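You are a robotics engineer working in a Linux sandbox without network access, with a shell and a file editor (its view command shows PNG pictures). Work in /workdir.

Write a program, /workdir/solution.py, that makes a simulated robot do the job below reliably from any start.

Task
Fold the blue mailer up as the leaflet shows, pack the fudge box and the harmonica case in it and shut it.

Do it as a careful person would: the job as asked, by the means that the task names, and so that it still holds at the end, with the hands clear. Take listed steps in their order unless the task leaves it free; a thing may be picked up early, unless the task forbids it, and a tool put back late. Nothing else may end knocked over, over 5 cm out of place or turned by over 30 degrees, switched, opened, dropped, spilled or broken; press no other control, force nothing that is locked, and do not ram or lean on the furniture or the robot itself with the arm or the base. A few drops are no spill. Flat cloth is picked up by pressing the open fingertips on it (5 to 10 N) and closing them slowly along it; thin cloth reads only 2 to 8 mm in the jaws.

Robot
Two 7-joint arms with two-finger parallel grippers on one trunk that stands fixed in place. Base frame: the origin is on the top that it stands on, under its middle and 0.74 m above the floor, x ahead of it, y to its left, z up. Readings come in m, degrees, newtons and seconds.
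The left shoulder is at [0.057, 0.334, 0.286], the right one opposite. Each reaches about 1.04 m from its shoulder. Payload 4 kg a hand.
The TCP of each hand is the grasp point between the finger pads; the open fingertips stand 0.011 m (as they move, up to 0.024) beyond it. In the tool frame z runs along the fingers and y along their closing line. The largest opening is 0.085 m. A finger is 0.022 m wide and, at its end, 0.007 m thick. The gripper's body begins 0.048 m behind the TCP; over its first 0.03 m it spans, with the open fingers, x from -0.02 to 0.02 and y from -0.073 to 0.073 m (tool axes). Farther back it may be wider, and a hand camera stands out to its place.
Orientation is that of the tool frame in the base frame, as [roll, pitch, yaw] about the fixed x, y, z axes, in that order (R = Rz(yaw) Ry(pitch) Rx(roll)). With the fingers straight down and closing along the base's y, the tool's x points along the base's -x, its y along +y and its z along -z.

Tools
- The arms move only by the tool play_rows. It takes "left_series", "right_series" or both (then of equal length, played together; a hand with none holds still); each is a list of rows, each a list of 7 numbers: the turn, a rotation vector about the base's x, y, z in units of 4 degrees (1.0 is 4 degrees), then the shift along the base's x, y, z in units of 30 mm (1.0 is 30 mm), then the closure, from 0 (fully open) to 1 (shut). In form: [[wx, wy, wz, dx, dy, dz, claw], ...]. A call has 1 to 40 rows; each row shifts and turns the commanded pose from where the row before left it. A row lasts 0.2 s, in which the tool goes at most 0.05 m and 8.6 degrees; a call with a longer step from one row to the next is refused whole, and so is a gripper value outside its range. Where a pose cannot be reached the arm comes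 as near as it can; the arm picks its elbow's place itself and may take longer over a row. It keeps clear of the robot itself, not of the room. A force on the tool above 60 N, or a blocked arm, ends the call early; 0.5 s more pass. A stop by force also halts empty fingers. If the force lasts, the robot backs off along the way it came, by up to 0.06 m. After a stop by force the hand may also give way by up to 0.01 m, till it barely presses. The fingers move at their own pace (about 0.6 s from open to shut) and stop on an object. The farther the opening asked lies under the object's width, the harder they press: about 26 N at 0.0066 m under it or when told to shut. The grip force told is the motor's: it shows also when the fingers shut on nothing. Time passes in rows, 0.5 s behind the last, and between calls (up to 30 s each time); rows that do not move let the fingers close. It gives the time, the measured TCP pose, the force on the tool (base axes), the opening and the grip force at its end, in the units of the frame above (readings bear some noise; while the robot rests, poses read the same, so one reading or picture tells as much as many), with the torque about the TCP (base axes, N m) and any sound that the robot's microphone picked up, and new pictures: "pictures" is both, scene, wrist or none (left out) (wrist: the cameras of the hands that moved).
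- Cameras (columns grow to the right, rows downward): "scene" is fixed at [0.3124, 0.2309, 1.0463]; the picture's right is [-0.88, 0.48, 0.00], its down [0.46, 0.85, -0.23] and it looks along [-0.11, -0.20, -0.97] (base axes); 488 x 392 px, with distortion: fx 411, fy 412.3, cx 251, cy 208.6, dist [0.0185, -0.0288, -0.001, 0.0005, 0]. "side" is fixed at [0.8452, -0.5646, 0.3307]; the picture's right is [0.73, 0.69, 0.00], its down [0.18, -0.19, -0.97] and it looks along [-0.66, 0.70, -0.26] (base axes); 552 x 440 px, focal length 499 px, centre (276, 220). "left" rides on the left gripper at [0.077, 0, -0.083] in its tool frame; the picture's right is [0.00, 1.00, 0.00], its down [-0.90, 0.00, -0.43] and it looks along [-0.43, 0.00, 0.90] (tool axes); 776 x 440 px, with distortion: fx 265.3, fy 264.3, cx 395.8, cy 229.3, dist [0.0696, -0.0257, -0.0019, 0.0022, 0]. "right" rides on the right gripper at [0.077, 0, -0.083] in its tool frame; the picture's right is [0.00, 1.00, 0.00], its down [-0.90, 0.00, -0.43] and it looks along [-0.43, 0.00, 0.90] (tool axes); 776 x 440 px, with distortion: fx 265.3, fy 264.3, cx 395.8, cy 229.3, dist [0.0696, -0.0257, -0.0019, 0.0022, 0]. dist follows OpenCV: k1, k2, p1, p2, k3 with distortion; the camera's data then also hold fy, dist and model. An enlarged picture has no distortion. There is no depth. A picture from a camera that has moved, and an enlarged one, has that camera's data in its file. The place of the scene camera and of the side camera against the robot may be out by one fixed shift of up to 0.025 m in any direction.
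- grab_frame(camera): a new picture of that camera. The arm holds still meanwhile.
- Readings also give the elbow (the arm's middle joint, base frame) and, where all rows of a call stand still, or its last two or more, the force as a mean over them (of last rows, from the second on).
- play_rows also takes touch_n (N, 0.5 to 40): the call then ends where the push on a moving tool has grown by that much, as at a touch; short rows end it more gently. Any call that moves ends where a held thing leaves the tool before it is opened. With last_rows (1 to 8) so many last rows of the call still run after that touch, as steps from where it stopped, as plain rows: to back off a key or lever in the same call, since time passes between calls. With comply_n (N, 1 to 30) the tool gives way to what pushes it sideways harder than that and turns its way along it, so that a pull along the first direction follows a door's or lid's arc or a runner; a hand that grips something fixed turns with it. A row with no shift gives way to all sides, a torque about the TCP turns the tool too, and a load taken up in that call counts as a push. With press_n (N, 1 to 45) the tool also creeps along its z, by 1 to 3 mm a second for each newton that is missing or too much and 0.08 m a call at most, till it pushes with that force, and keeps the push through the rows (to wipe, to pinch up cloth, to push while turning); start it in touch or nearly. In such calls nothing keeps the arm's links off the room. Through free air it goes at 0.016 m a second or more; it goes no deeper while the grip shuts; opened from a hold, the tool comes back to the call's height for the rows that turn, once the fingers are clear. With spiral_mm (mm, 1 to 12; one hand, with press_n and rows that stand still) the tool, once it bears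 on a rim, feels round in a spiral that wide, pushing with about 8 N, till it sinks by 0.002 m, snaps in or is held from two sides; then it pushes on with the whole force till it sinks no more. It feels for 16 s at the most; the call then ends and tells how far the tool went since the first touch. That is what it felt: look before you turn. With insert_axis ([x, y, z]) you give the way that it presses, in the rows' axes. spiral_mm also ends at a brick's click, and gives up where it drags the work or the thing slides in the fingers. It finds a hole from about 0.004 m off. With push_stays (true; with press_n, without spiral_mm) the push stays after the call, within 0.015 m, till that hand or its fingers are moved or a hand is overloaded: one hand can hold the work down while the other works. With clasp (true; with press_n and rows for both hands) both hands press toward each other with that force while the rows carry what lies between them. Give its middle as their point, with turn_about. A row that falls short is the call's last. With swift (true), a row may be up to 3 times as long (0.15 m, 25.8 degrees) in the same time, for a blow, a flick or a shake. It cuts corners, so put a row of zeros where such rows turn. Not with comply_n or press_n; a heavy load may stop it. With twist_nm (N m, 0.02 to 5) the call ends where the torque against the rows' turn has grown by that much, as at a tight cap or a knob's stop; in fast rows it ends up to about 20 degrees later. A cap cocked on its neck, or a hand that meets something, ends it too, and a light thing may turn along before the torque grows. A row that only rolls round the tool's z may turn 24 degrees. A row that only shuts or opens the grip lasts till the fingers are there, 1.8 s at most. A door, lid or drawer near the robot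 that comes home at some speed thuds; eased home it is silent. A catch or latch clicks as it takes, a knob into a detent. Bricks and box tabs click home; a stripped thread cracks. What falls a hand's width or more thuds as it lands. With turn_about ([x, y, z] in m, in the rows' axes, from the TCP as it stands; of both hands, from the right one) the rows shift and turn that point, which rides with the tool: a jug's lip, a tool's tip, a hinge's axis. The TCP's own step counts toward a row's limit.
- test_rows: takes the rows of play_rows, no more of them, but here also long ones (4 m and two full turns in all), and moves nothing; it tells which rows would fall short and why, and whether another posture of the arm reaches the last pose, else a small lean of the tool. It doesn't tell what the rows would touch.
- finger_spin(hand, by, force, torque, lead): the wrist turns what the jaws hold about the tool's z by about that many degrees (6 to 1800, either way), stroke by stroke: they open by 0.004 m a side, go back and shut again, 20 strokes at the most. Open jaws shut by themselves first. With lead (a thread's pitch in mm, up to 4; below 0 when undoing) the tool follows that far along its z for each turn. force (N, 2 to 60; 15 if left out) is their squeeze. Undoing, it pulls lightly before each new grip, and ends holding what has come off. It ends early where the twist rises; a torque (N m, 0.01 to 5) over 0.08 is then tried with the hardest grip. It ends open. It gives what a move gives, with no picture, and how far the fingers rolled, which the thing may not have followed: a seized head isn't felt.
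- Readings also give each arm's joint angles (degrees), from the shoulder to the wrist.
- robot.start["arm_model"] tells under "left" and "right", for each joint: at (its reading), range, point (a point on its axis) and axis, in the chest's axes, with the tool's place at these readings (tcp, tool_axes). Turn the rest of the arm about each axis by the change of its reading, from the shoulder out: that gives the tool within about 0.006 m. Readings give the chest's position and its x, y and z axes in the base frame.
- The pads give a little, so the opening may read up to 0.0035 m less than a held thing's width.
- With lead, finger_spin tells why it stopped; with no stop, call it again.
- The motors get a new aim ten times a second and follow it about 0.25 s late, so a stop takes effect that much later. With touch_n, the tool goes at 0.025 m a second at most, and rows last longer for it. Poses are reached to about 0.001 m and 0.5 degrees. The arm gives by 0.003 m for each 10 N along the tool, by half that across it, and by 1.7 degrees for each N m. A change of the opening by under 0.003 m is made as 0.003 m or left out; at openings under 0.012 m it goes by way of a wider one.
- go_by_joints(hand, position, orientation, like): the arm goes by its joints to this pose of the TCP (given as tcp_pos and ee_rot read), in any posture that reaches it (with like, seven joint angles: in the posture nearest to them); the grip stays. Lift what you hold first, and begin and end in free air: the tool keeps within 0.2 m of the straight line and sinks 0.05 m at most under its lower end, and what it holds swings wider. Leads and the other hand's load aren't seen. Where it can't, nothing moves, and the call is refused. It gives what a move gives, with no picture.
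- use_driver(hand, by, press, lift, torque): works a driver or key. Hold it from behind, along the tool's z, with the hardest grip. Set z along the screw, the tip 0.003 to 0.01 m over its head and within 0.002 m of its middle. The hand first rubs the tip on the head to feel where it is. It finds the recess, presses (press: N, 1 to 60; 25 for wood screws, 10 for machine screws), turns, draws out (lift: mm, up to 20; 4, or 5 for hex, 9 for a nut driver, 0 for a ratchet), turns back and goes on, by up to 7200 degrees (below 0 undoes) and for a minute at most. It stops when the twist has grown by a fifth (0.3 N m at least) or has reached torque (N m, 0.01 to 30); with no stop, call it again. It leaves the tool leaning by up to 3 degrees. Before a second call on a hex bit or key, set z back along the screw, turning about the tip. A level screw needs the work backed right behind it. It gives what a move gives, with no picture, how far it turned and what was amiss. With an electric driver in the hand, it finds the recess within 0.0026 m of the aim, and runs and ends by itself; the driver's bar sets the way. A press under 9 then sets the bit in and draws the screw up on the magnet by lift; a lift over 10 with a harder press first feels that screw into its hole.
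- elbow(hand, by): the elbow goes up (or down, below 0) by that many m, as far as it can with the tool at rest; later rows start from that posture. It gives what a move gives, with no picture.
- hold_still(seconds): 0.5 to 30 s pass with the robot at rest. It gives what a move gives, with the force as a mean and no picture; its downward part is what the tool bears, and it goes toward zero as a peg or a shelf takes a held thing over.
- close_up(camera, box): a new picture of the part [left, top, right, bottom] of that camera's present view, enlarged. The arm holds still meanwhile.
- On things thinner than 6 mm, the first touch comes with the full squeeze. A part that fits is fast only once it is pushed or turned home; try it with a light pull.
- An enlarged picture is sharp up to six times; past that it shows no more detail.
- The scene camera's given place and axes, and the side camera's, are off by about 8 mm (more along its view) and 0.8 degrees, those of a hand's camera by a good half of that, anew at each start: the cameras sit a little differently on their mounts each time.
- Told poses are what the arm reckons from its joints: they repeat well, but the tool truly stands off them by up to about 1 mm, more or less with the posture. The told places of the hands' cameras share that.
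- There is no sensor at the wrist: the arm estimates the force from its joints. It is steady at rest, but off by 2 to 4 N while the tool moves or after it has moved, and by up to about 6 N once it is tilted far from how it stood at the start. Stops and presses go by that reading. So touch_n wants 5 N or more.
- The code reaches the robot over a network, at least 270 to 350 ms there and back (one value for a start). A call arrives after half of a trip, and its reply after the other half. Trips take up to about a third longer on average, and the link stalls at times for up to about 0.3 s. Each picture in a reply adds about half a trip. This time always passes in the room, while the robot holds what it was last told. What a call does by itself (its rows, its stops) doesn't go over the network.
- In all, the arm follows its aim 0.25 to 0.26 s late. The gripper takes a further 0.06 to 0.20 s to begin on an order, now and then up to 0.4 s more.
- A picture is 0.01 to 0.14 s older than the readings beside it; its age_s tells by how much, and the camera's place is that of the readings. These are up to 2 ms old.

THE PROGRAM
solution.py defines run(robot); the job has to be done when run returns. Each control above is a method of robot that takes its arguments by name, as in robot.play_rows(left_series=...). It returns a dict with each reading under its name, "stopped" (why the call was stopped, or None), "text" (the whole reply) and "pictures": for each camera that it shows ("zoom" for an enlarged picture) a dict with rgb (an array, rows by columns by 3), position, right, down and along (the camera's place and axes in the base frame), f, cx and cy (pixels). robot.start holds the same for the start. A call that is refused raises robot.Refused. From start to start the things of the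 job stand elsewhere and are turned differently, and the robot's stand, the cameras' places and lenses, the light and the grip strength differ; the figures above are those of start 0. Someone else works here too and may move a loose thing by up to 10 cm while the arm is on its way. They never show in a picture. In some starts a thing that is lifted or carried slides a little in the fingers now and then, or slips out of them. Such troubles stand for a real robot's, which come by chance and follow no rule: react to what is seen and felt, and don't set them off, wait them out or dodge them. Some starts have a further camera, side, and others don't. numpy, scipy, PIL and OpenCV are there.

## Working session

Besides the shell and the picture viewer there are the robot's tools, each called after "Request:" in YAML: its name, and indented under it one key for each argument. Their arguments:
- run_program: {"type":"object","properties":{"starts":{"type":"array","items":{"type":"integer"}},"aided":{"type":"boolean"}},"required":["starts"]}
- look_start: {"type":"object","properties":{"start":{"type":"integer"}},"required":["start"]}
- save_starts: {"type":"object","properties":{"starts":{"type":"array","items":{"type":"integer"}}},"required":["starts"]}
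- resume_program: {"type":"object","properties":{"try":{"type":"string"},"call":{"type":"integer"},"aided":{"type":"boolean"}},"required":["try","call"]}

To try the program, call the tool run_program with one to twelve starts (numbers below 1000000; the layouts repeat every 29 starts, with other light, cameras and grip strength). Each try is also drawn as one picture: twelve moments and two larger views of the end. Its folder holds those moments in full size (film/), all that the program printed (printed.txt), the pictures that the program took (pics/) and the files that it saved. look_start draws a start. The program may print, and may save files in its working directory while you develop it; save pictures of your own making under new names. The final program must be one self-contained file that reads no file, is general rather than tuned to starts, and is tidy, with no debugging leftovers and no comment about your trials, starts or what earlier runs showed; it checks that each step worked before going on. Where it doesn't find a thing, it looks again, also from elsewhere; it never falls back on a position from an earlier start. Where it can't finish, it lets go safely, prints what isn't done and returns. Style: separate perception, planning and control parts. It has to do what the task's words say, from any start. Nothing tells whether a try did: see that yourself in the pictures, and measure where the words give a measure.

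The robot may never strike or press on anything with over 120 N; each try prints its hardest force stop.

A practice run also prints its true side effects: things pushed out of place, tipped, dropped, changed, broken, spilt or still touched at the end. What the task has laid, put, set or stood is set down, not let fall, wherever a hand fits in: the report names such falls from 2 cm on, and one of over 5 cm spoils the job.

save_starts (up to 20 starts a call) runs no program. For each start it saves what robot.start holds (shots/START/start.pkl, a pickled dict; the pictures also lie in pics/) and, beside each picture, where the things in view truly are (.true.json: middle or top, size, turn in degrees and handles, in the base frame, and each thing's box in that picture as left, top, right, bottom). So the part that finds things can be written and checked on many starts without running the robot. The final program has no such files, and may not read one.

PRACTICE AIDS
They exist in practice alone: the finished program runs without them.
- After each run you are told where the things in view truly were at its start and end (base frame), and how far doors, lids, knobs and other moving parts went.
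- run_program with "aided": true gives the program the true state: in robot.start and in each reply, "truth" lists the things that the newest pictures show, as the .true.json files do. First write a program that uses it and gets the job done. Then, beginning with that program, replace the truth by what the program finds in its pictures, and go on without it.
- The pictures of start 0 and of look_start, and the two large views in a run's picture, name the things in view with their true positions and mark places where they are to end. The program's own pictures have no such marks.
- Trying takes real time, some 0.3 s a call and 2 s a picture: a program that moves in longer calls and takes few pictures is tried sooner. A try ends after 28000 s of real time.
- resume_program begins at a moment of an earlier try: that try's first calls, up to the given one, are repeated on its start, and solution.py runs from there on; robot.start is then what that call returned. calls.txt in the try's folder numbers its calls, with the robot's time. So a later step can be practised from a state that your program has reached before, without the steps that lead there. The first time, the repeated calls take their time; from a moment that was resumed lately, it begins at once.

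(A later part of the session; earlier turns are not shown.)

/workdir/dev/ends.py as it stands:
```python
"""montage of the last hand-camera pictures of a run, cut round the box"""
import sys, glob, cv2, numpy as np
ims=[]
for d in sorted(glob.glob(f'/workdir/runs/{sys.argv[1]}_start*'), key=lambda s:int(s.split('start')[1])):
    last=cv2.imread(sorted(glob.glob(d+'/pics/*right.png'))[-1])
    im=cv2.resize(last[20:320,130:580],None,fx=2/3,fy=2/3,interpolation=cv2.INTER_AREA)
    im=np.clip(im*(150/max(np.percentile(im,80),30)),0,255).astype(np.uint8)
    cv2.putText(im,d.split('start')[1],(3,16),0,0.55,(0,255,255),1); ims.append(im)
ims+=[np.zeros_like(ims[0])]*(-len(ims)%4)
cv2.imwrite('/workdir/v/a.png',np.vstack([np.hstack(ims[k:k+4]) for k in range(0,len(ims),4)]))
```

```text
truly, parts that move: blue mailer left front ear turns from 90 (shut) to 0 (open) degrees: -0 at the start, -18.4 to 120.5 on the way, 89.5 at the end; blue mailer front wall turns from 90 (shut) to 0 (open) degrees: 0 at the start, -7.1 to 143.7 on the way, 89.2 at the end; blue mailer right front ear turns from 90 (shut) to 0 (open) degrees: -0 at the start, -18.4 to 111.2 on the way, 89.5 at the end; blue mailer left outer wall turns from 90 (shut) to 0 (open) degrees: -0 at the start, -0.1 to 90.5 on the way, 89.6 at the end; blue mailer left wall top turns from 90 (shut) to 0 (open) degrees: 0 at the start, -0.5 to 94.5 on the way, 91.1 at the end; blue mailer left inner wall turns from 90 (shut) to 0 (open) degrees: 0 at the start, 0 to 139.3 on the way, 88.3 at the end; blue mailer right outer wall turns from 90 (shut) to 0 (open) degrees: -0 at the start, -0.1 to 90.4 on the way, 89.6 at the end; blue mailer left back ear turns from 90 (shut) to 0 (open) degrees: 0 at the start, -16.9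 to 131.5 on the way, 89.5 at the end

start 475: the program ran to its end; ended at 782 s after 218 calls; force stops 0; side effects: none; picture: runs/101_start475/film.png
truly, at the start (base frame, m): blue mailer middle [0.164, 0.186, 0.002], turned 82.0 degrees; fudge box middle [0.012, -0.136, 0.011], turned 157.0 degrees; blue mailer inside top [0.16, 0.187, 0.003], turned 82.0 degrees; harmonica case middle [0.202, 0.479, 0.011], turned -42.0 degrees; blue mailer left front ear middle [0.233, 0.067, 0.002], turned to -0.0 degrees (shut 90.0, open 0.0); blue mailer front wall middle [0.249, 0.174, 0.002], turned to 0.0 degrees (shut 90.0, open 0.0); blue mailer left outer wall middle [0.147, 0.066, 0.002], turned to -0.0 degrees (shut 90.0, open 0.0); blue mailer left wall top middle [0.143, 0.031, 0.002], turned to 0.0 degrees (shut 90.0, open 0.0); blue mailer left inner wall middle [0.138, -0.004, 0.002], turned to 0.0 degrees (shut 90.0, open 0.0); blue mailer right inner wall middle [0.19, 0.376, 0.002], turned to 0.0 degrees (shut 90.0, open 0.0); blue mailer right front ear middle [0.263, 0.282, 0.002], turned to -0.0 degrees (shut 90.0, open 0.0); blue mailer right wall top middle [0.185, 0.342, 0.002], turned to 0.0 degrees (shut 90.0, open 0.0); blue mailer right outer wall middle [0.18, 0.306, 0.002], turned to -0.0 degrees (shut 90.0, open 0.0); blue mailer left back ear middle [0.065, 0.09, 0.002], turned to 0.0 degrees (shut 90.0, open 0.0); blue mailer back wall middle [0.078, 0.198, 0.002], turned to -0.0 degrees (shut 90.0, open 0.0)
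truly, at the end (base frame, m): blue mailer middle [0.265, 0.007, 0.002], turned 89.0 degrees; fudge box middle [0.268, 0.009, 0.014], turned -92.0 degrees; blue mailer inside top [0.261, 0.008, 0.003], turned 89.0 degrees; harmonica case middle [0.266, 0.01, 0.035], turned -92.0 degrees; blue mailer left wall top middle [0.262, -0.078, 0.067], turned to 90.6 degrees (shut 90.0, open 0.0); blue mailer right wall top middle [0.267, 0.093, 0.066], turned to 91.7 degrees (shut 90.0, open 0.0); blue mailer left front ear middle [0.293, -0.078, 0.033], turned to 89.5 degrees (shut 90.0, open 0.0); blue mailer right front ear middle [0.297, 0.092, 0.033], turned to 89.5 degrees (shut 90.0, open 0.0); blue mailer left outer wall middle [0.262, -0.081, 0.034], turned to 89.6 degrees (shut 90.0, open 0.0); blue mailer left lid wing middle [0.262, -0.065, 0.041], turned to 99.9 degrees (shut 90.0, open 0.0); blue mailer right outer wall middle [0.267, 0.096, 0.034], turned to 89.6 degrees (shut 90.0, open 0.0); blue mailer left inner wall middle [0.263, -0.074, 0.035], turned to 88.7 degrees (shut 90.0, open 0.0); blue mailer right lid wing middle [0.265, 0.08, 0.041], turned to 100.0 degrees (shut 90.0, open 0.0); blue mailer right inner wall middle [0.267, 0.089, 0.034], turned to 87.7 degrees (shut 90.0, open 0.0); blue mailer left back ear middle [0.233, -0.077, 0.032], turned to 89.5 degrees (shut 90.0, open 0.0); blue mailer right back ear middle [0.237, 0.093, 0.032], turned to 89.5 degrees (shut 90.0, open 0.0)
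truly, parts that move: blue mailer left front ear turns from 90 (shut) to 0 (open) degrees: -0 at the start, -17.4 to 120.5 on the way, 89.5 at the end; blue mailer front wall turns from 90 (shut) to 0 (open) degrees: 0 at the start, -7.1 to 143.5 on the way, 89.3 at the end; blue mailer left outer wall turns from 90 (shut) to 0 (open) degrees: -0 at the start, -0.1 to 90.4 on the way, 89.6 at the end; blue mailer left wall top turns from 90 (shut) to 0 (open) degrees: 0 at the start, -0.5 to 93.9 on the way, 90.6 at the end; blue mailer left inner wall turns from 90 (shut) to 0 (open) degrees: 0 at the start, 0 to 124.8 on the way, 88.7 at the end; blue mailer right inner wall turns from 90 (shut) to 0 (open) degrees: 0 at the start, 0 to 124.7 on the way, 87.7 at the end; blue mailer right front ear turns from 90 (shut) to 0 (open) degrees: -0 at the start, -17.4 to 117 on the way, 89.5 at the end; blue mailer right wall top turns from 90 (shut) to 0 (open) degrees: 0 at the start, 0 to 94.8 on the way, 91.7 at the end

start 477: the program ran to its end; ended at 754 s after 214 calls; force stops 0; side effects: none; picture: runs/101_start477/film.png
truly, at the start (base frame, m): blue mailer middle [0.177, 0.138, 0.002], turned 81.0 degrees; fudge box middle [0.066, -0.151, 0.011], turned -65.0 degrees; blue mailer inside top [0.173, 0.138, 0.003], turned 81.0 degrees; harmonica case middle [0.21, 0.475, 0.011], turned 119.0 degrees; blue mailer left front ear middle [0.244, 0.017, 0.002], turned to -0.0 degrees (shut 90.0, open 0.0); blue mailer front wall middle [0.262, 0.124, 0.002], turned to 0.0 degrees (shut 90.0, open 0.0); blue mailer left outer wall middle [0.158, 0.018, 0.002], turned to -0.0 degrees (shut 90.0, open 0.0); blue mailer left wall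 top middle [0.153, -0.017, 0.002], turned to 0.0 degrees (shut 90.0, open 0.0); blue mailer right inner wall middle [0.207, 0.328, 0.002], turned to 0.0 degrees (shut 90.0, open 0.0); blue mailer left inner wall middle [0.147, -0.052, 0.002], turned to 0.0 degrees (shut 90.0, open 0.0); blue mailer right front ear middle [0.278, 0.232, 0.002], turned to -0.0 degrees (shut 90.0, open 0.0); blue mailer right wall top middle [0.201, 0.293, 0.002], turned to 0.0 degrees (shut 90.0, open 0.0); blue mailer right outer wall middle [0.196, 0.257, 0.002], turned to -0.0 degrees (shut 90.0, open 0.0); blue mailer left back ear middle [0.076, 0.043, 0.002], turned to 0.0 degrees (shut 90.0, open 0.0); blue mailer back wall middle [0.091, 0.151, 0.002], turned to -0.0 degrees (shut 90.0, open 0.0)
truly, at the end (base frame, m): blue mailer middle [0.263, 0.006, 0.002], turned 90.0 degrees; fudge box middle [0.266, 0.006, 0.014], turned 90.0 degrees; blue mailer inside top [0.259, 0.006, 0.003], turned 90.0 degrees; harmonica case middle [0.262, 0.007, 0.035], turned -90.0 degrees; blue mailer left wall top middle [0.263, -0.079, 0.067], turned to 84.3 degrees (shut 90.0, open 0.0); blue mailer right wall top middle [0.262, 0.092, 0.066], turned to 92.3 degrees (shut 90.0, open 0.0); blue mailer right front ear middle [0.293, 0.092, 0.033], turned to 89.5 degrees (shut 90.0, open 0.0); blue mailer left front ear middle [0.293, -0.079, 0.033], turned to 89.5 degrees (shut 90.0, open 0.0); blue mailer left outer wall middle [0.263, -0.082, 0.034], turned to 89.6 degrees (shut 90.0, open 0.0); blue mailer right outer wall middle [0.262, 0.095, 0.034], turned to 89.6 degrees (shut 90.0, open 0.0); blue mailer left lid wing middle [0.261, -0.067, 0.041], turned to 99.9 degrees (shut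 90.0, open 0.0); blue mailer right lid wing middle [0.261, 0.079, 0.041], turned to 99.9 degrees (shut 90.0, open 0.0); blue mailer left inner wall middle [0.263, -0.075, 0.035], turned to 95.0 degrees (shut 90.0, open 0.0); blue mailer right inner wall middle [0.262, 0.088, 0.034], turned to 87.1 degrees (shut 90.0, open 0.0); blue mailer left back ear middle [0.233, -0.079, 0.032], turned to 89.5 degrees (shut 90.0, open 0.0); blue mailer right back ear middle [0.233, 0.091, 0.032], turned to 89.5 degrees (shut 90.0, open 0.0)
truly, parts that move: blue mailer left front ear turns from 90 (shut) to 0 (open) degrees: -0 at the start, -18.3 to 120.3 on the way, 89.5 at the end; blue mailer front wall turns from 90 (shut) to 0 (open) degrees: 0 at the start, -6.6 to 143.7 on the way, 89.2 at the end; blue mailer left outer wall turns from 90 (shut) to 0 (open) degrees: -0 at the start, -0.4 to 90.4 on the way, 89.6 at the end; blue mailer left wall top turns from 90 (shut) to 0 (open) degrees: 0 at the start, -0.4 to 88.1 on the way, 84.3 at the end; blue mailer right inner wall turns from 90 (shut) to 0 (open) degrees: 0 at the start, 0 to 138.9 on the way, 87.1 at the end; blue mailer left inner wall turns from 90 (shut) to 0 (open) degrees: 0 at the start, -0.1 to 138.4 on the way, 95 at the end; blue mailer right front ear turns from 90 (shut) to 0 (open) degrees: -0 at the start, -18.3 to 119.9 on the way, 89.5 at the end; blue mailer right wall top turns from 90 (shut) to 0 (open) degrees: 0 at the start, 0 to 94.9 on the way, 92.3 at the end

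start 478: the program ran to its end; ended at 702 s after 193 calls; force stops 0; side effects: none; picture: runs/101_start478/film.png
truly, at the start (base frame, m): blue mailer middle [0.26, -0.041, 0.002], turned 75.0 degrees; fudge box middle [0.268, -0.342, 0.011], turned -63.0 degrees; blue mailer inside top [0.256, -0.04, 0.003], turned 75.0 degrees; harmonica case middle [0.229, 0.325, 0.011], turned 113.0 degrees; blue mailer right front ear middle [0.371, 0.042, 0.002], turned to -0.0 degrees (shut 90.0, open 0.0); blue mailer right wall top middle [0.301, 0.111, 0.002], turned to 0.0 degrees (shut 90.0, open 0.0); blue mailer right outer wall middle [0.292, 0.076, 0.002], turned to -0.0 degrees (shut 90.0, open 0.0); blue mailer right inner wall middle [0.31, 0.145, 0.002], turned to 0.0 degrees (shut 90.0, open 0.0); blue mailer front wall middle [0.343, -0.063, 0.002], turned to 0.0 degrees (shut 90.0, open 0.0); blue mailer left front ear middle [0.314, -0.168, 0.002], turned to -0.0 degrees (shut 90.0, open 0.0); blue mailer right back ear middle [0.206, 0.086, 0.002], turned to 0.0 degrees (shut 90.0, open 0.0); blue mailer back wall middle [0.176, -0.018, 0.002], turned to -0.0 degrees (shut 90.0, open 0.0); blue mailer left wall top middle [0.22, -0.192, 0.002], turned to 0.0 degrees (shut 90.0, open 0.0); blue mailer left outer wall middle [0.229, -0.158, 0.002], turned to -0.0 degrees (shut 90.0, open 0.0); blue mailer left inner wall middle [0.211, -0.226, 0.002], turned to 0.0 degrees (shut 90.0, open 0.0); blue mailer right lid wing middle [0.121, 0.101, 0.002], turned to 0.0 degrees (shut 90.0, open 0.0)
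truly, at the end (base frame, m): blue mailer middle [0.261, 0.007, 0.002], turned 90.0 degrees; fudge box middle [0.264, 0.006, 0.014], turned 90.0 degrees; blue mailer inside top [0.257, 0.007, 0.003], turned 90.0 degrees; harmonica case middle [0.26, 0.007, 0.035], turned 90.0 degrees; blue mailer left wall top middle [0.26, -0.078, 0.067], turned to 87.7 degrees (shut 90.0, open 0.0); blue mailer right wall top middle [0.261, 0.092, 0.066], turned to 91.9 degrees (shut 90.0, open 0.0); blue mailer left front ear middle [0.291, -0.078, 0.033], turned to 89.5 degrees (shut 90.0, open 0.0); blue mailer right front ear middle [0.291, 0.092, 0.033], turned to 89.5 degrees (shut 90.0, open 0.0); blue mailer left outer wall middle [0.26, -0.082, 0.034], turned to 89.6 degrees (shut 90.0, open 0.0); blue mailer right outer wall middle [0.261, 0.096, 0.034], turned to 89.6 degrees (shut 90.0, open 0.0); blue mailer left lid wing middle [0.259, -0.066, 0.041], turned to 100.0 degrees (shut 90.0, open 0.0); blue mailer left inner wall middle [0.26, -0.074, 0.035], turned to 91.7 degrees (shut 90.0, open 0.0); blue mailer right lid wing middle [0.26, 0.08, 0.041], turned to 100.0 degrees (shut 90.0, open 0.0); blue mailer right inner wall middle [0.261, 0.088, 0.034], turned to 87.5 degrees (shut 90.0, open 0.0); blue mailer left back ear middle [0.231, -0.078, 0.032], turned to 89.5 degrees (shut 90.0, open 0.0); blue mailer right back ear middle [0.231, 0.092, 0.032], turned to 89.5 degrees (shut 90.0, open 0.0)
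truly, parts that move: blue mailer right front ear turns from 90 (shut) to 0 (open) degrees: -0 at the start, -17.7 to 122.9 on the way, 89.5 at the end; blue mailer right wall top turns from 90 (shut) to 0 (open) degrees: 0 at the start, 0 to 94.8 on the way, 91.9 at the end; blue mailer right outer wall turns from 90 (shut) to 0 (open) degrees: -0 at the start, -0.1 to 90.4 on the way, 89.6 at the end; blue mailer right inner wall turns from 90 (shut) to 0 (open) degrees: 0 at the start, 0 to 139.4 on the way, 87.5 at the end; blue mailer front wall turns from 90 (shut) to 0 (open) degrees: 0 at the start, -6.9 to 143.4 on the way, 89.3 at the end; blue mailer left front ear turns from 90 (shut) to 0 (open) degrees: -0 at the start, -17.7 to 118.8 on the way, 89.5 at the end; blue mailer right back ear turns from 90 (shut) to 0 (open) degrees: 0 at the start, -15.7 to 134.5 on the way, 89.5 at the end; blue mailer back wall turns from 90 (shut) to 0 (open) degrees: -0 at the start, -0.1 to 143.5 on the way, 91.1 at the end

start 479: the program ran to its end; ended at 807 s after 238 calls; force stops 0; side effects: none; picture: runs/101_start479/film.png
truly, at the start (base frame, m): blue mailer middle [0.167, -0.112, 0.002], turned 81.0 degrees; fudge box middle [0.181, -0.385, 0.011], turned -15.0 degrees; blue mailer inside top [0.163, -0.111, 0.003], turned 81.0 degrees; harmonica case middle [0.008, 0.172, 0.011], turned 94.0 degrees; blue mailer right front ear middle [0.268, -0.017, 0.002], turned to -0.0 degrees (shut 90.0, open 0.0); blue mailer front wall middle [0.252, -0.125, 0.002], turned to 0.0 degrees (shut 90.0, open 0.0); blue mailer right outer wall middle [0.186, 0.008, 0.002], turned to -0.0 degrees (shut 90.0, open 0.0); blue mailer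 right wall top middle [0.192, 0.043, 0.002], turned to 0.0 degrees (shut 90.0, open 0.0); blue mailer right inner wall middle [0.197, 0.078, 0.002], turned to 0.0 degrees (shut 90.0, open 0.0); blue mailer left front ear middle [0.234, -0.232, 0.002], turned to -0.0 degrees (shut 90.0, open 0.0); blue mailer right back ear middle [0.1, 0.009, 0.002], turned to 0.0 degrees (shut 90.0, open 0.0); blue mailer back wall middle [0.082, -0.098, 0.002], turned to -0.0 degrees (shut 90.0, open 0.0); blue mailer left outer wall middle [0.148, -0.231, 0.002], turned to -0.0 degrees (shut 90.0, open 0.0); peg middle [0.226, -0.69, 0.008], turned 178.0 degrees; blue mailer left wall top middle [0.143, -0.266, 0.002], turned to 0.0 degrees (shut 90.0, open 0.0); peg middle [0.231, -0.75, 0.008], turned -175.0 degrees
truly, at the end (base frame, m): blue mailer middle [0.263, 0.007, 0.002], turned 89.0 degrees; fudge box middle [0.267, 0.01, 0.014], turned 90.0 degrees; blue mailer inside top [0.259, 0.007, 0.003], turned 89.0 degrees; harmonica case middle [0.264, 0.009, 0.035], turned 89.0 degrees; blue mailer left wall top middle [0.262, -0.078, 0.067], turned to 89.2 degrees (shut 90.0, open 0.0); blue mailer right wall top middle [0.264, 0.093, 0.066], turned to 91.7 degrees (shut 90.0, open 0.0); blue mailer left front ear middle [0.292, -0.078, 0.033], turned to 89.5 degrees (shut 90.0, open 0.0); blue mailer right front ear middle [0.295, 0.092, 0.033], turned to 89.5 degrees (shut 90.0, open 0.0); blue mailer left outer wall middle [0.262, -0.081, 0.034], turned to 89.6 degrees (shut 90.0, open 0.0); blue mailer left lid wing middle [0.261, -0.065, 0.041], turned to 99.9 degrees (shut 90.0, open 0.0); blue mailer left inner wall middle [0.262, -0.074, 0.035], turned to 90.2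 degrees (shut 90.0, open 0.0); blue mailer right outer wall middle [0.264, 0.096, 0.034], turned to 89.6 degrees (shut 90.0, open 0.0); blue mailer right lid wing middle [0.263, 0.08, 0.041], turned to 99.9 degrees (shut 90.0, open 0.0); blue mailer right inner wall middle [0.264, 0.089, 0.034], turned to 87.6 degrees (shut 90.0, open 0.0); blue mailer left back ear middle [0.232, -0.077, 0.032], turned to 89.5 degrees (shut 90.0, open 0.0); blue mailer right back ear middle [0.235, 0.093, 0.032], turned to 89.5 degrees (shut 90.0, open 0.0)
truly, parts that move: blue mailer right front ear turns from 90 (shut) to 0 (open) degrees: -0 at the start, -21.6 to 114.7 on the way, 89.5 at the end; blue mailer front wall turns from 90 (shut) to 0 (open) degrees: 0 at the start, -6.9 to 145 on the way, 89.2 at the end; blue mailer right outer wall turns from 90 (shut) to 0 (open) degrees: -0 at the start, -0.1 to 90.4 on the way, 89.6 at the end; blue mailer right wall top turns from 90 (shut) to 0 (open) degrees: 0 at the start, 0 to 94.9 on the way, 91.7 at the end; blue mailer right inner wall turns from 90 (shut) to 0 (open) degrees: 0 at the start, 0 to 138.9 on the way, 87.6 at the end; blue mailer left front ear turns from 90 (shut) to 0 (open) degrees: -0 at the start, -21.6 to 120.4 on the way, 89.5 at the end; blue mailer right back ear turns from 90 (shut) to 0 (open) degrees: 0 at the start, -17.2 to 137.1 on the way, 89.5 at the end; blue mailer back wall turns from 90 (shut) to 0 (open) degrees: -0 at the start, -0 to 144.2 on the way, 91.1 at the end
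Trouble in packing the fudge box: the fingers met the fudge box

start 480: the program ran to its end; ended at 837 s after 264 calls; force stops 0; side effects: none; picture: runs/101_start480/film.png
truly, at the start (base frame, m): blue mailer middle [0.155, 0.077, 0.002], turned 102.0 degrees; fudge box middle [0.198, -0.3, 0.011], turned -93.0 degrees; blue mailer inside top [0.151, 0.077, 0.003], turned 102.0 degrees; harmonica case middle [0.219, 0.339, 0.011], turned -155.0 degrees; blue mailer left front ear middle [0.261, -0.011, 0.002], turned to -0.0 degrees (shut 90.0, open 0.0); blue mailer front wall middle [0.239, 0.095, 0.002], turned to 0.0 degrees (shut 90.0, open 0.0); blue mailer left inner wall middle [0.195, -0.11, 0.002], turned to 0.0 degrees (shut 90.0, open 0.0); blue mailer left wall top middle [0.188, -0.076, 0.002], turned to 0.0 degrees (shut 90.0, open 0.0); blue mailer left outer wall middle [0.18, -0.041, 0.002], turned to -0.0 degrees (shut 90.0, open 0.0); blue mailer right front ear middle [0.215, 0.202, 0.002], turned to -0.0 degrees (shut 90.0, open 0.0); blue mailer left back ear middle [0.095, -0.047, 0.002], turned to 0.0 degrees (shut 90.0, open 0.0)
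truly, at the end (base frame, m): blue mailer middle [0.269, 0.01, 0.002], turned 90.0 degrees; fudge box middle [0.272, 0.009, 0.014], turned 90.0 degrees; blue mailer inside top [0.265, 0.01, 0.003], turned 90.0 degrees; harmonica case middle [0.27, 0.013, 0.035], turned 90.0 degrees; blue mailer left wall top middle [0.269, -0.075, 0.067], turned to 88.7 degrees (shut 90.0, open 0.0); blue mailer right wall top middle [0.268, 0.095, 0.067], turned to 88.8 degrees (shut 90.0, open 0.0); blue mailer left front ear middle [0.3, -0.075, 0.033], turned to 89.5 degrees (shut 90.0, open 0.0); blue mailer right front ear middle [0.299, 0.095, 0.033], turned to 89.5 degrees (shut 90.0, open 0.0); blue mailer left outer wall middle [0.269, -0.079, 0.034], turned to 89.6 degrees (shut 90.0, open 0.0); blue mailer right outer wall middle [0.268, 0.099, 0.034], turned to 89.6 degrees (shut 90.0, open 0.0); blue mailer left lid wing middle [0.268, -0.063, 0.041], turned to 99.7 degrees (shut 90.0, open 0.0); blue mailer left inner wall middle [0.269, -0.071, 0.035], turned to 90.6 degrees (shut 90.0, open 0.0); blue mailer right lid wing middle [0.267, 0.083, 0.041], turned to 99.7 degrees (shut 90.0, open 0.0); blue mailer right inner wall middle [0.268, 0.091, 0.035], turned to 90.5 degrees (shut 90.0, open 0.0); blue mailer left back ear middle [0.24, -0.075, 0.032], turned to 89.5 degrees (shut 90.0, open 0.0); blue mailer right back ear middle [0.239, 0.095, 0.032], turned to 89.5 degrees (shut 90.0, open 0.0)
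truly, parts that move: blue mailer left front ear turns from 90 (shut) to 0 (open) degrees: -0 at the start, -16.6 to 122.7 on the way, 89.5 at the end; blue mailer front wall turns from 90 (shut) to 0 (open) degrees: 0 at the start, -6.4 to 143.1 on the way, 89.4 at the end; blue mailer left inner wall turns from 90 (shut) to 0 (open) degrees: 0 at the start, 0 to 138.8 on the way, 90.6 at the end; blue mailer left wall top turns from 90 (shut) to 0 (open) degrees: 0 at the start, -0.6 to 92 on the way, 88.7 at the end; blue mailer left outer wall turns from 90 (shut) to 0 (open) degrees: -0 at the start, -0.2 to 90.4 on the way, 89.6 at the end; blue mailer right front ear turns from 90 (shut) to 0 (open) degrees: -0 at the start, -16.6 to 120.9 on the way, 89.5 at the end; blue mailer left back ear turns from 90 (shut) to 0 (open) degrees: 0 at the start, -15.6 to 133.7 on the way, 89.5 at the end; blue mailer left lid wing turns from 90 (shut) to 0 (open) degrees: 0 at the start, -0.5 to 172 on the way, 99.7 at the end
Trouble in packing the fudge box: the fingers met the fudge box

start 482: the program ran to its end; ended at 822 s after 243 calls; force stops 0; side effects: none; picture: runs/101_start482/film.png
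truly, at the start (base frame, m): blue mailer middle [0.207, 0.123, 0.002], turned 93.0 degrees; fudge box middle [0.04, -0.151, 0.011], turned -2.0 degrees; blue mailer inside top [0.203, 0.123, 0.003], turned 93.0 degrees; harmonica case middle [0.22, 0.429, 0.011], turned 171.0 degrees; blue mailer left front ear middle [0.297, 0.018, 0.002], turned to -0.0 degrees (shut 90.0, open 0.0); blue mailer front wall middle [0.293, 0.127, 0.002], turned to 0.0 degrees (shut 90.0, open 0.0); blue mailer left outer wall middle [0.212, 0.002, 0.002], turned to -0.0 degrees (shut 90.0, open 0.0); blue mailer left wall top middle [0.214, -0.034, 0.002], turned to 0.0 degrees (shut 90.0, open 0.0); blue mailer left inner wall middle [0.215, -0.069, 0.002], turned to 0.0 degrees (shut 90.0, open 0.0); blue mailer right front ear middle [0.287, 0.235, 0.002], turned to -0.0 degrees (shut 90.0, open 0.0); blue mailer right inner wall middle [0.199, 0.315, 0.002], turned to 0.0 degrees (shut 90.0, open 0.0); blue mailer right wall top middle [0.2, 0.28, 0.002], turned to 0.0 degrees (shut 90.0, open 0.0); blue mailer left back ear middle [0.127, 0.01, 0.002], turned to 0.0 degrees (shut 90.0, open 0.0); blue mailer right outer wall middle [0.202, 0.244, 0.002], turned to -0.0 degrees (shut 90.0, open 0.0); blue mailer back wall middle [0.12, 0.119, 0.002], turned to -0.0 degrees (shut 90.0, open 0.0); blue mailer right back ear middle [0.117, 0.228, 0.002], turned to 0.0 degrees (shut 90.0, open 0.0)
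truly, at the end (base frame, m): blue mailer middle [0.265, 0.006, 0.002], turned 89.0 degrees; fudge box middle [0.269, 0.007, 0.014], turned 89.0 degrees; blue mailer inside top [0.261, 0.006, 0.003], turned 89.0 degrees; harmonica case middle [0.265, 0.007, 0.035], turned 89.0 degrees; blue mailer left wall top middle [0.264, -0.08, 0.067], turned to 88.5 degrees (shut 90.0, open 0.0); blue mailer right wall top middle [0.266, 0.091, 0.067], turned to 88.3 degrees (shut 90.0, open 0.0); blue mailer left front ear middle [0.295, -0.08, 0.033], turned to 89.5 degrees (shut 90.0, open 0.0); blue mailer right front ear middle [0.297, 0.09, 0.033], turned to 89.5 degrees (shut 90.0, open 0.0); blue mailer left outer wall middle [0.264, -0.083, 0.034], turned to 89.6 degrees (shut 90.0, open 0.0); blue mailer right outer wall middle [0.267, 0.094, 0.034], turned to 89.6 degrees (shut 90.0, open 0.0); blue mailer left lid wing middle [0.263, -0.067, 0.041], turned to 99.9 degrees (shut 90.0, open 0.0); blue mailer left inner wall middle [0.264, -0.076, 0.035], turned to 90.9 degrees (shut 90.0, open 0.0); blue mailer right lid wing middle [0.265, 0.078, 0.041], turned to 99.8 degrees (shut 90.0, open 0.0); blue mailer right inner wall middle [0.266, 0.087, 0.035], turned to 91.1 degrees (shut 90.0, open 0.0); blue mailer left back ear middle [0.235, -0.079, 0.032], turned to 89.5 degrees (shut 90.0, open 0.0); blue mailer right back ear middle [0.237, 0.091, 0.032], turned to 89.5 degrees (shut 90.0, open 0.0)
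truly, parts that move: blue mailer left front ear turns from 90 (shut) to 0 (open) degrees: -0 at the start, -16 to 122.1 on the way, 89.5 at the end; blue mailer front wall turns from 90 (shut) to 0 (open) degrees: 0 at the start, -6.7 to 143 on the way, 89.3 at the end; blue mailer left outer wall turns from 90 (shut) to 0 (open) degrees: -0 at the start, -0 to 90.4 on the way, 89.6 at the end; blue mailer left wall top turns from 90 (shut) to 0 (open) degrees: 0 at the start, -0.5 to 92.1 on the way, 88.5 at the end; blue mailer left inner wall turns from 90 (shut) to 0 (open) degrees: 0 at the start, 0 to 138.7 on the way, 90.9 at the end; blue mailer right front ear turns from 90 (shut) to 0 (open) degrees: -0 at the start, -16 to 124 on the way, 89.5 at the end; blue mailer right inner wall turns from 90 (shut) to 0 (open) degrees: 0 at the start, 0 to 139.5 on the way, 91.1 at the end; blue mailer right wall top turns from 90 (shut) to 0 (open) degrees: 0 at the start, 0 to 91.4 on the way, 88.3 at the end
Trouble in laying the blank ready: the fudge box is not between the fingers
```

```bash
cd /workdir; python3 dev/ends.py 101; cat dev/trace.py | head -30; for s in 457 468 479 480 482; do echo $s; cat runs/101_start$s/printed.txt; done
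```

```text
import sys; sys.path.insert(0,'/workdir/dev'); from off import *
run, item, n0, n1 = sys.argv[1], dict(f=FUDGE,h=HARMONICA)[sys.argv[2]], int(sys.argv[3]), int(sys.argv[4])
ns = names(run); L=[l.split() for l in open(f'/workdir/runs/{run}/calls.txt')]
g=[l for l in L if l[3]=='grab_frame']
m={c:np.zeros(7) for c in HANDS}
out=[]
for n,l in zip(ns,g):
    if not n0<=int(l[0])<=n1 or 'scene' in n: continue
    v=view(run,n,m)
    s=match_item(v,item,(0.17,0),(0.22,0.56))
    if s.contrast>0.2: out.append(f"#{l[0]} {n} camz={v.position[2]:.2f} {fmt(s.place)} c={s.contrast:.2f}")
print(run,item.name); print('\n'.join(out))
457
Trouble in laying the blank ready: the fingers met the harmonica case
468
Trouble in packing the harmonica case: stopped in row 23 (left hand): the held thing left the tool
479
Trouble in packing the fudge box: the fingers met the fudge box
480
Trouble in packing the fudge box: the fingers met the fudge box
482
Trouble in laying the blank ready: the fudge box is not between the fingers
```

View /workdir/v/a.png

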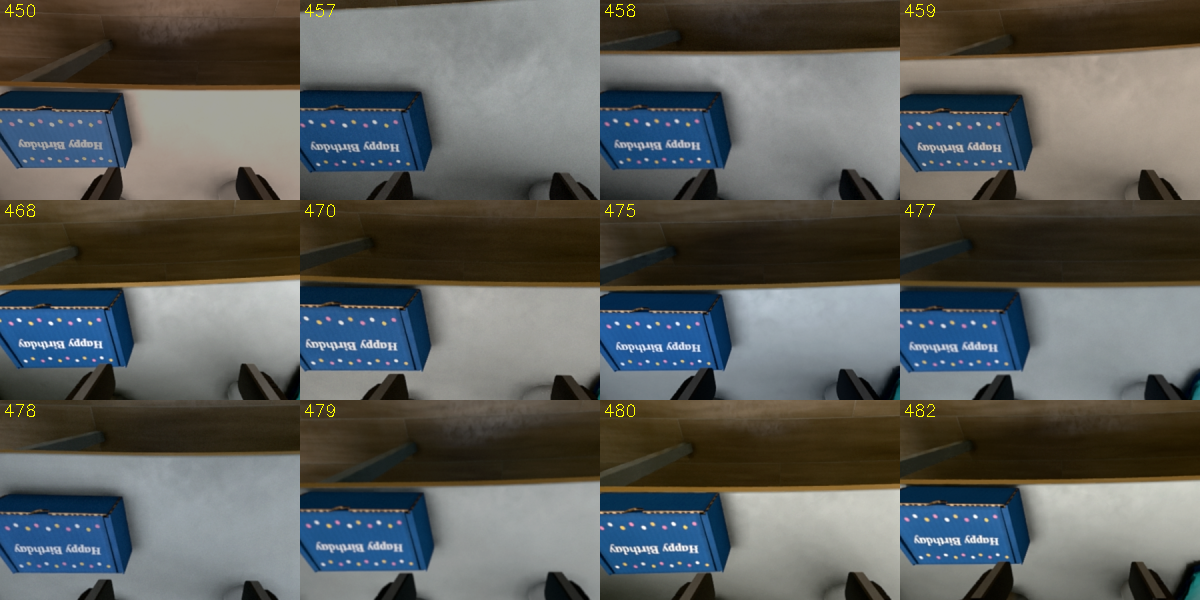

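```bash
cd /workdir && cmp solution.py old/solution_101.py && echo same && python3 -m py_compile solution.py && wc -l solution.py && grep -nE "truth|open\(|pickle|imwrite|\.save\(" solution.py | head; ls -d */ ; ls -d */101_* 2>/dev/null
```

```text
same
1795 solution.py
__pycache__/
dev/
old/
pics/
rep/
runs/
shots/
src/
start0/
v/
runs/101_start450
runs/101_start457
runs/101_start458
runs/101_start459
runs/101_start468
runs/101_start470
runs/101_start475
runs/101_start477
runs/101_start478
runs/101_start479
runs/101_start480
runs/101_start482
```

```bash
cd /workdir && for d in $(find . -maxdepth 2 -type d -name '101_start*' | sort); do echo "== $d"; tail -n 6 $d/printed.txt | cut -c1-220; done; echo; timeout 60 python3 dev/trace.py 101_start468 h 0 999 2>&1 | awk 'NR%8==1' | cut -c1-200 | head -60
```

```text
== ./runs/101_start450
== ./runs/101_start457
Trouble in laying the blank ready: the fingers met the harmonica case
== ./runs/101_start458
== ./runs/101_start459
== ./runs/101_start468
Trouble in packing the harmonica case: stopped in row 23 (left hand): the held thing left the tool
== ./runs/101_start470
== ./runs/101_start475
== ./runs/101_start477
== ./runs/101_start478
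== ./runs/101_start479
Trouble in packing the fudge box: the fingers met the fudge box
== ./runs/101_start480
Trouble in packing the fudge box: the fingers met the fudge box
== ./runs/101_start482
Trouble in laying the blank ready: the fudge box is not between the fingers
```

```bash
cd /workdir && cat dev/trace.py | head -50; ls runs/101_start468; grep -n -i "left the tool\|thud\|sound" runs/101_start468/calls.txt | cut -c1-300 | head; timeout 60 python3 dev/trace.py 101_start468 h 0 999 2>&1 | head -40 | cut -c1-200
```

```text
import sys; sys.path.insert(0,'/workdir/dev'); from off import *
run, item, n0, n1 = sys.argv[1], dict(f=FUDGE,h=HARMONICA)[sys.argv[2]], int(sys.argv[3]), int(sys.argv[4])
ns = names(run); L=[l.split() for l in open(f'/workdir/runs/{run}/calls.txt')]
g=[l for l in L if l[3]=='grab_frame']
m={c:np.zeros(7) for c in HANDS}
out=[]
for n,l in zip(ns,g):
    if not n0<=int(l[0])<=n1 or 'scene' in n: continue
    v=view(run,n,m)
    s=match_item(v,item,(0.17,0),(0.22,0.56))
    if s.contrast>0.2: out.append(f"#{l[0]} {n} camz={v.position[2]:.2f} {fmt(s.place)} c={s.contrast:.2f}")
print(run,item.name); print('\n'.join(out))
calls.txt
film
film.png
pics
printed.txt
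solution.py
```

```bash
cd /workdir && grep -n "stop\|left the" runs/101_start468/calls.txt | cut -c1-260 | head -20; wc -l runs/101_start468/calls.txt; sed -n 1,5p runs/101_start468/calls.txt | cut -c1-200; ls runs/101_start468/film runs/101_start468/pics | tail -60 | tr '\n' ' '
```

```text
265 runs/101_start468/calls.txt
1 9.2 s go_by_joints
2 14.9 s go_by_joints
3 18.0 s play_rows
4 18.4 s grab_frame
5 19.0 s grab_frame
210_right.json 210_right.png 217_right.json 217_right.png 221_left.json 221_left.png 222_right.json 222_right.png 226_left.json 226_left.png 235_left.json 235_left.png 248_left.json 248_left.png 249_right.json 249_right.png 251_left.json 251_left.png 252_right.json 252_right.png 254_left.json 254_left.png 256_left.json 256_left.png 259_left.json 259_left.png 261_left.json 261_left.png 270_left.json 270_left.png 271_right.json 271_right.png 274_left.json 274_left.png 276_left.json 276_left.png 278_left.json 278_left.png 280_left.json 280_left.png 283_left.json 283_left.png 284_right.json 284_right.png 286_left.json 286_left.png 287_right.json 287_right.png 290_left.json 290_left.png 298_left.json 298_left.png 301_left.json 301_left.png 302_right.json 302_right.png 311_left.json 311_left.png 312_right.json 312_right.png 
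```

View /workdir/runs/101_start468/film.png

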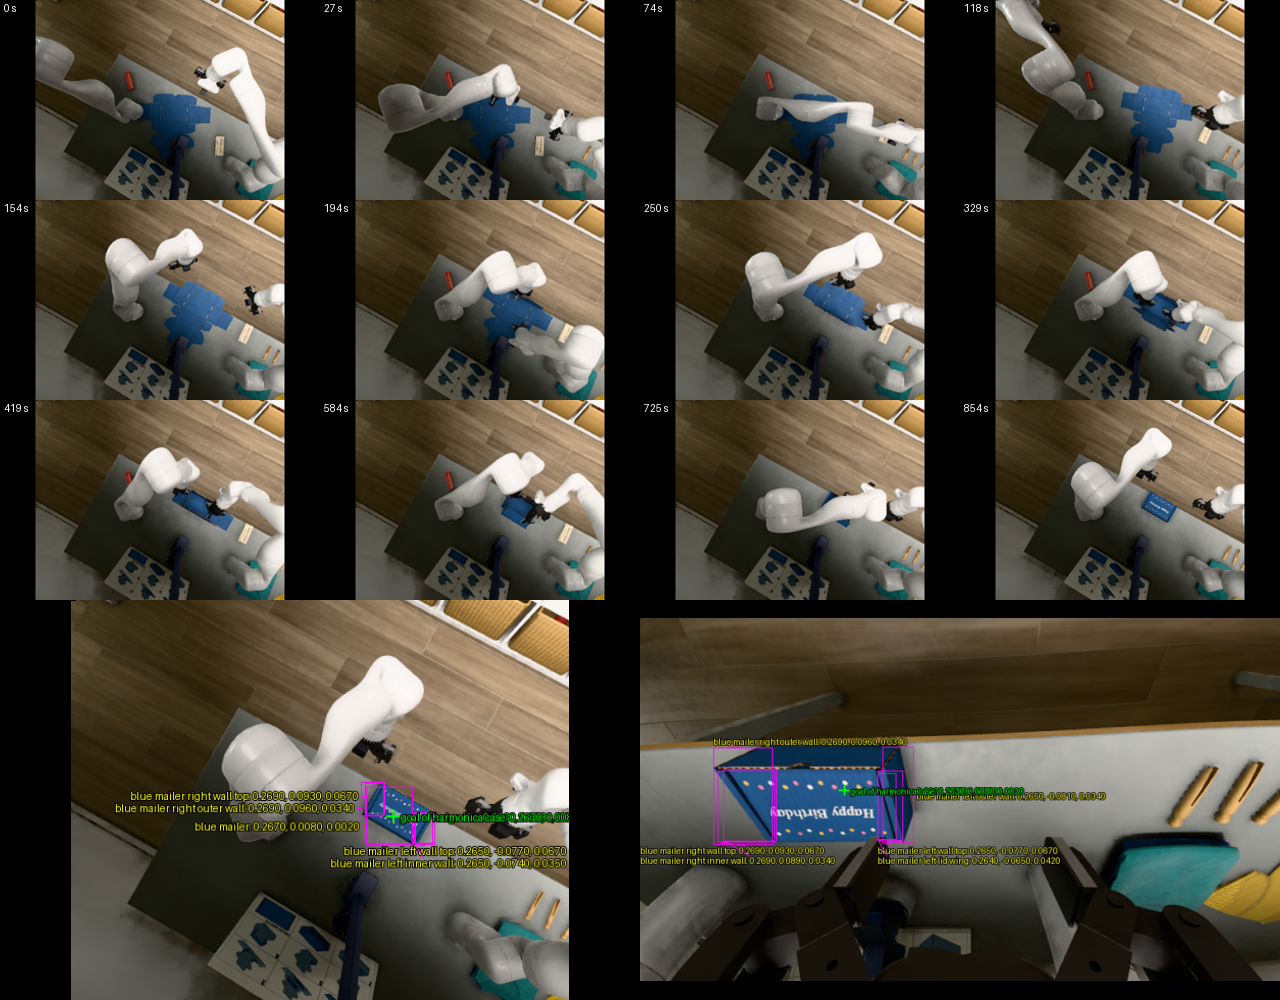

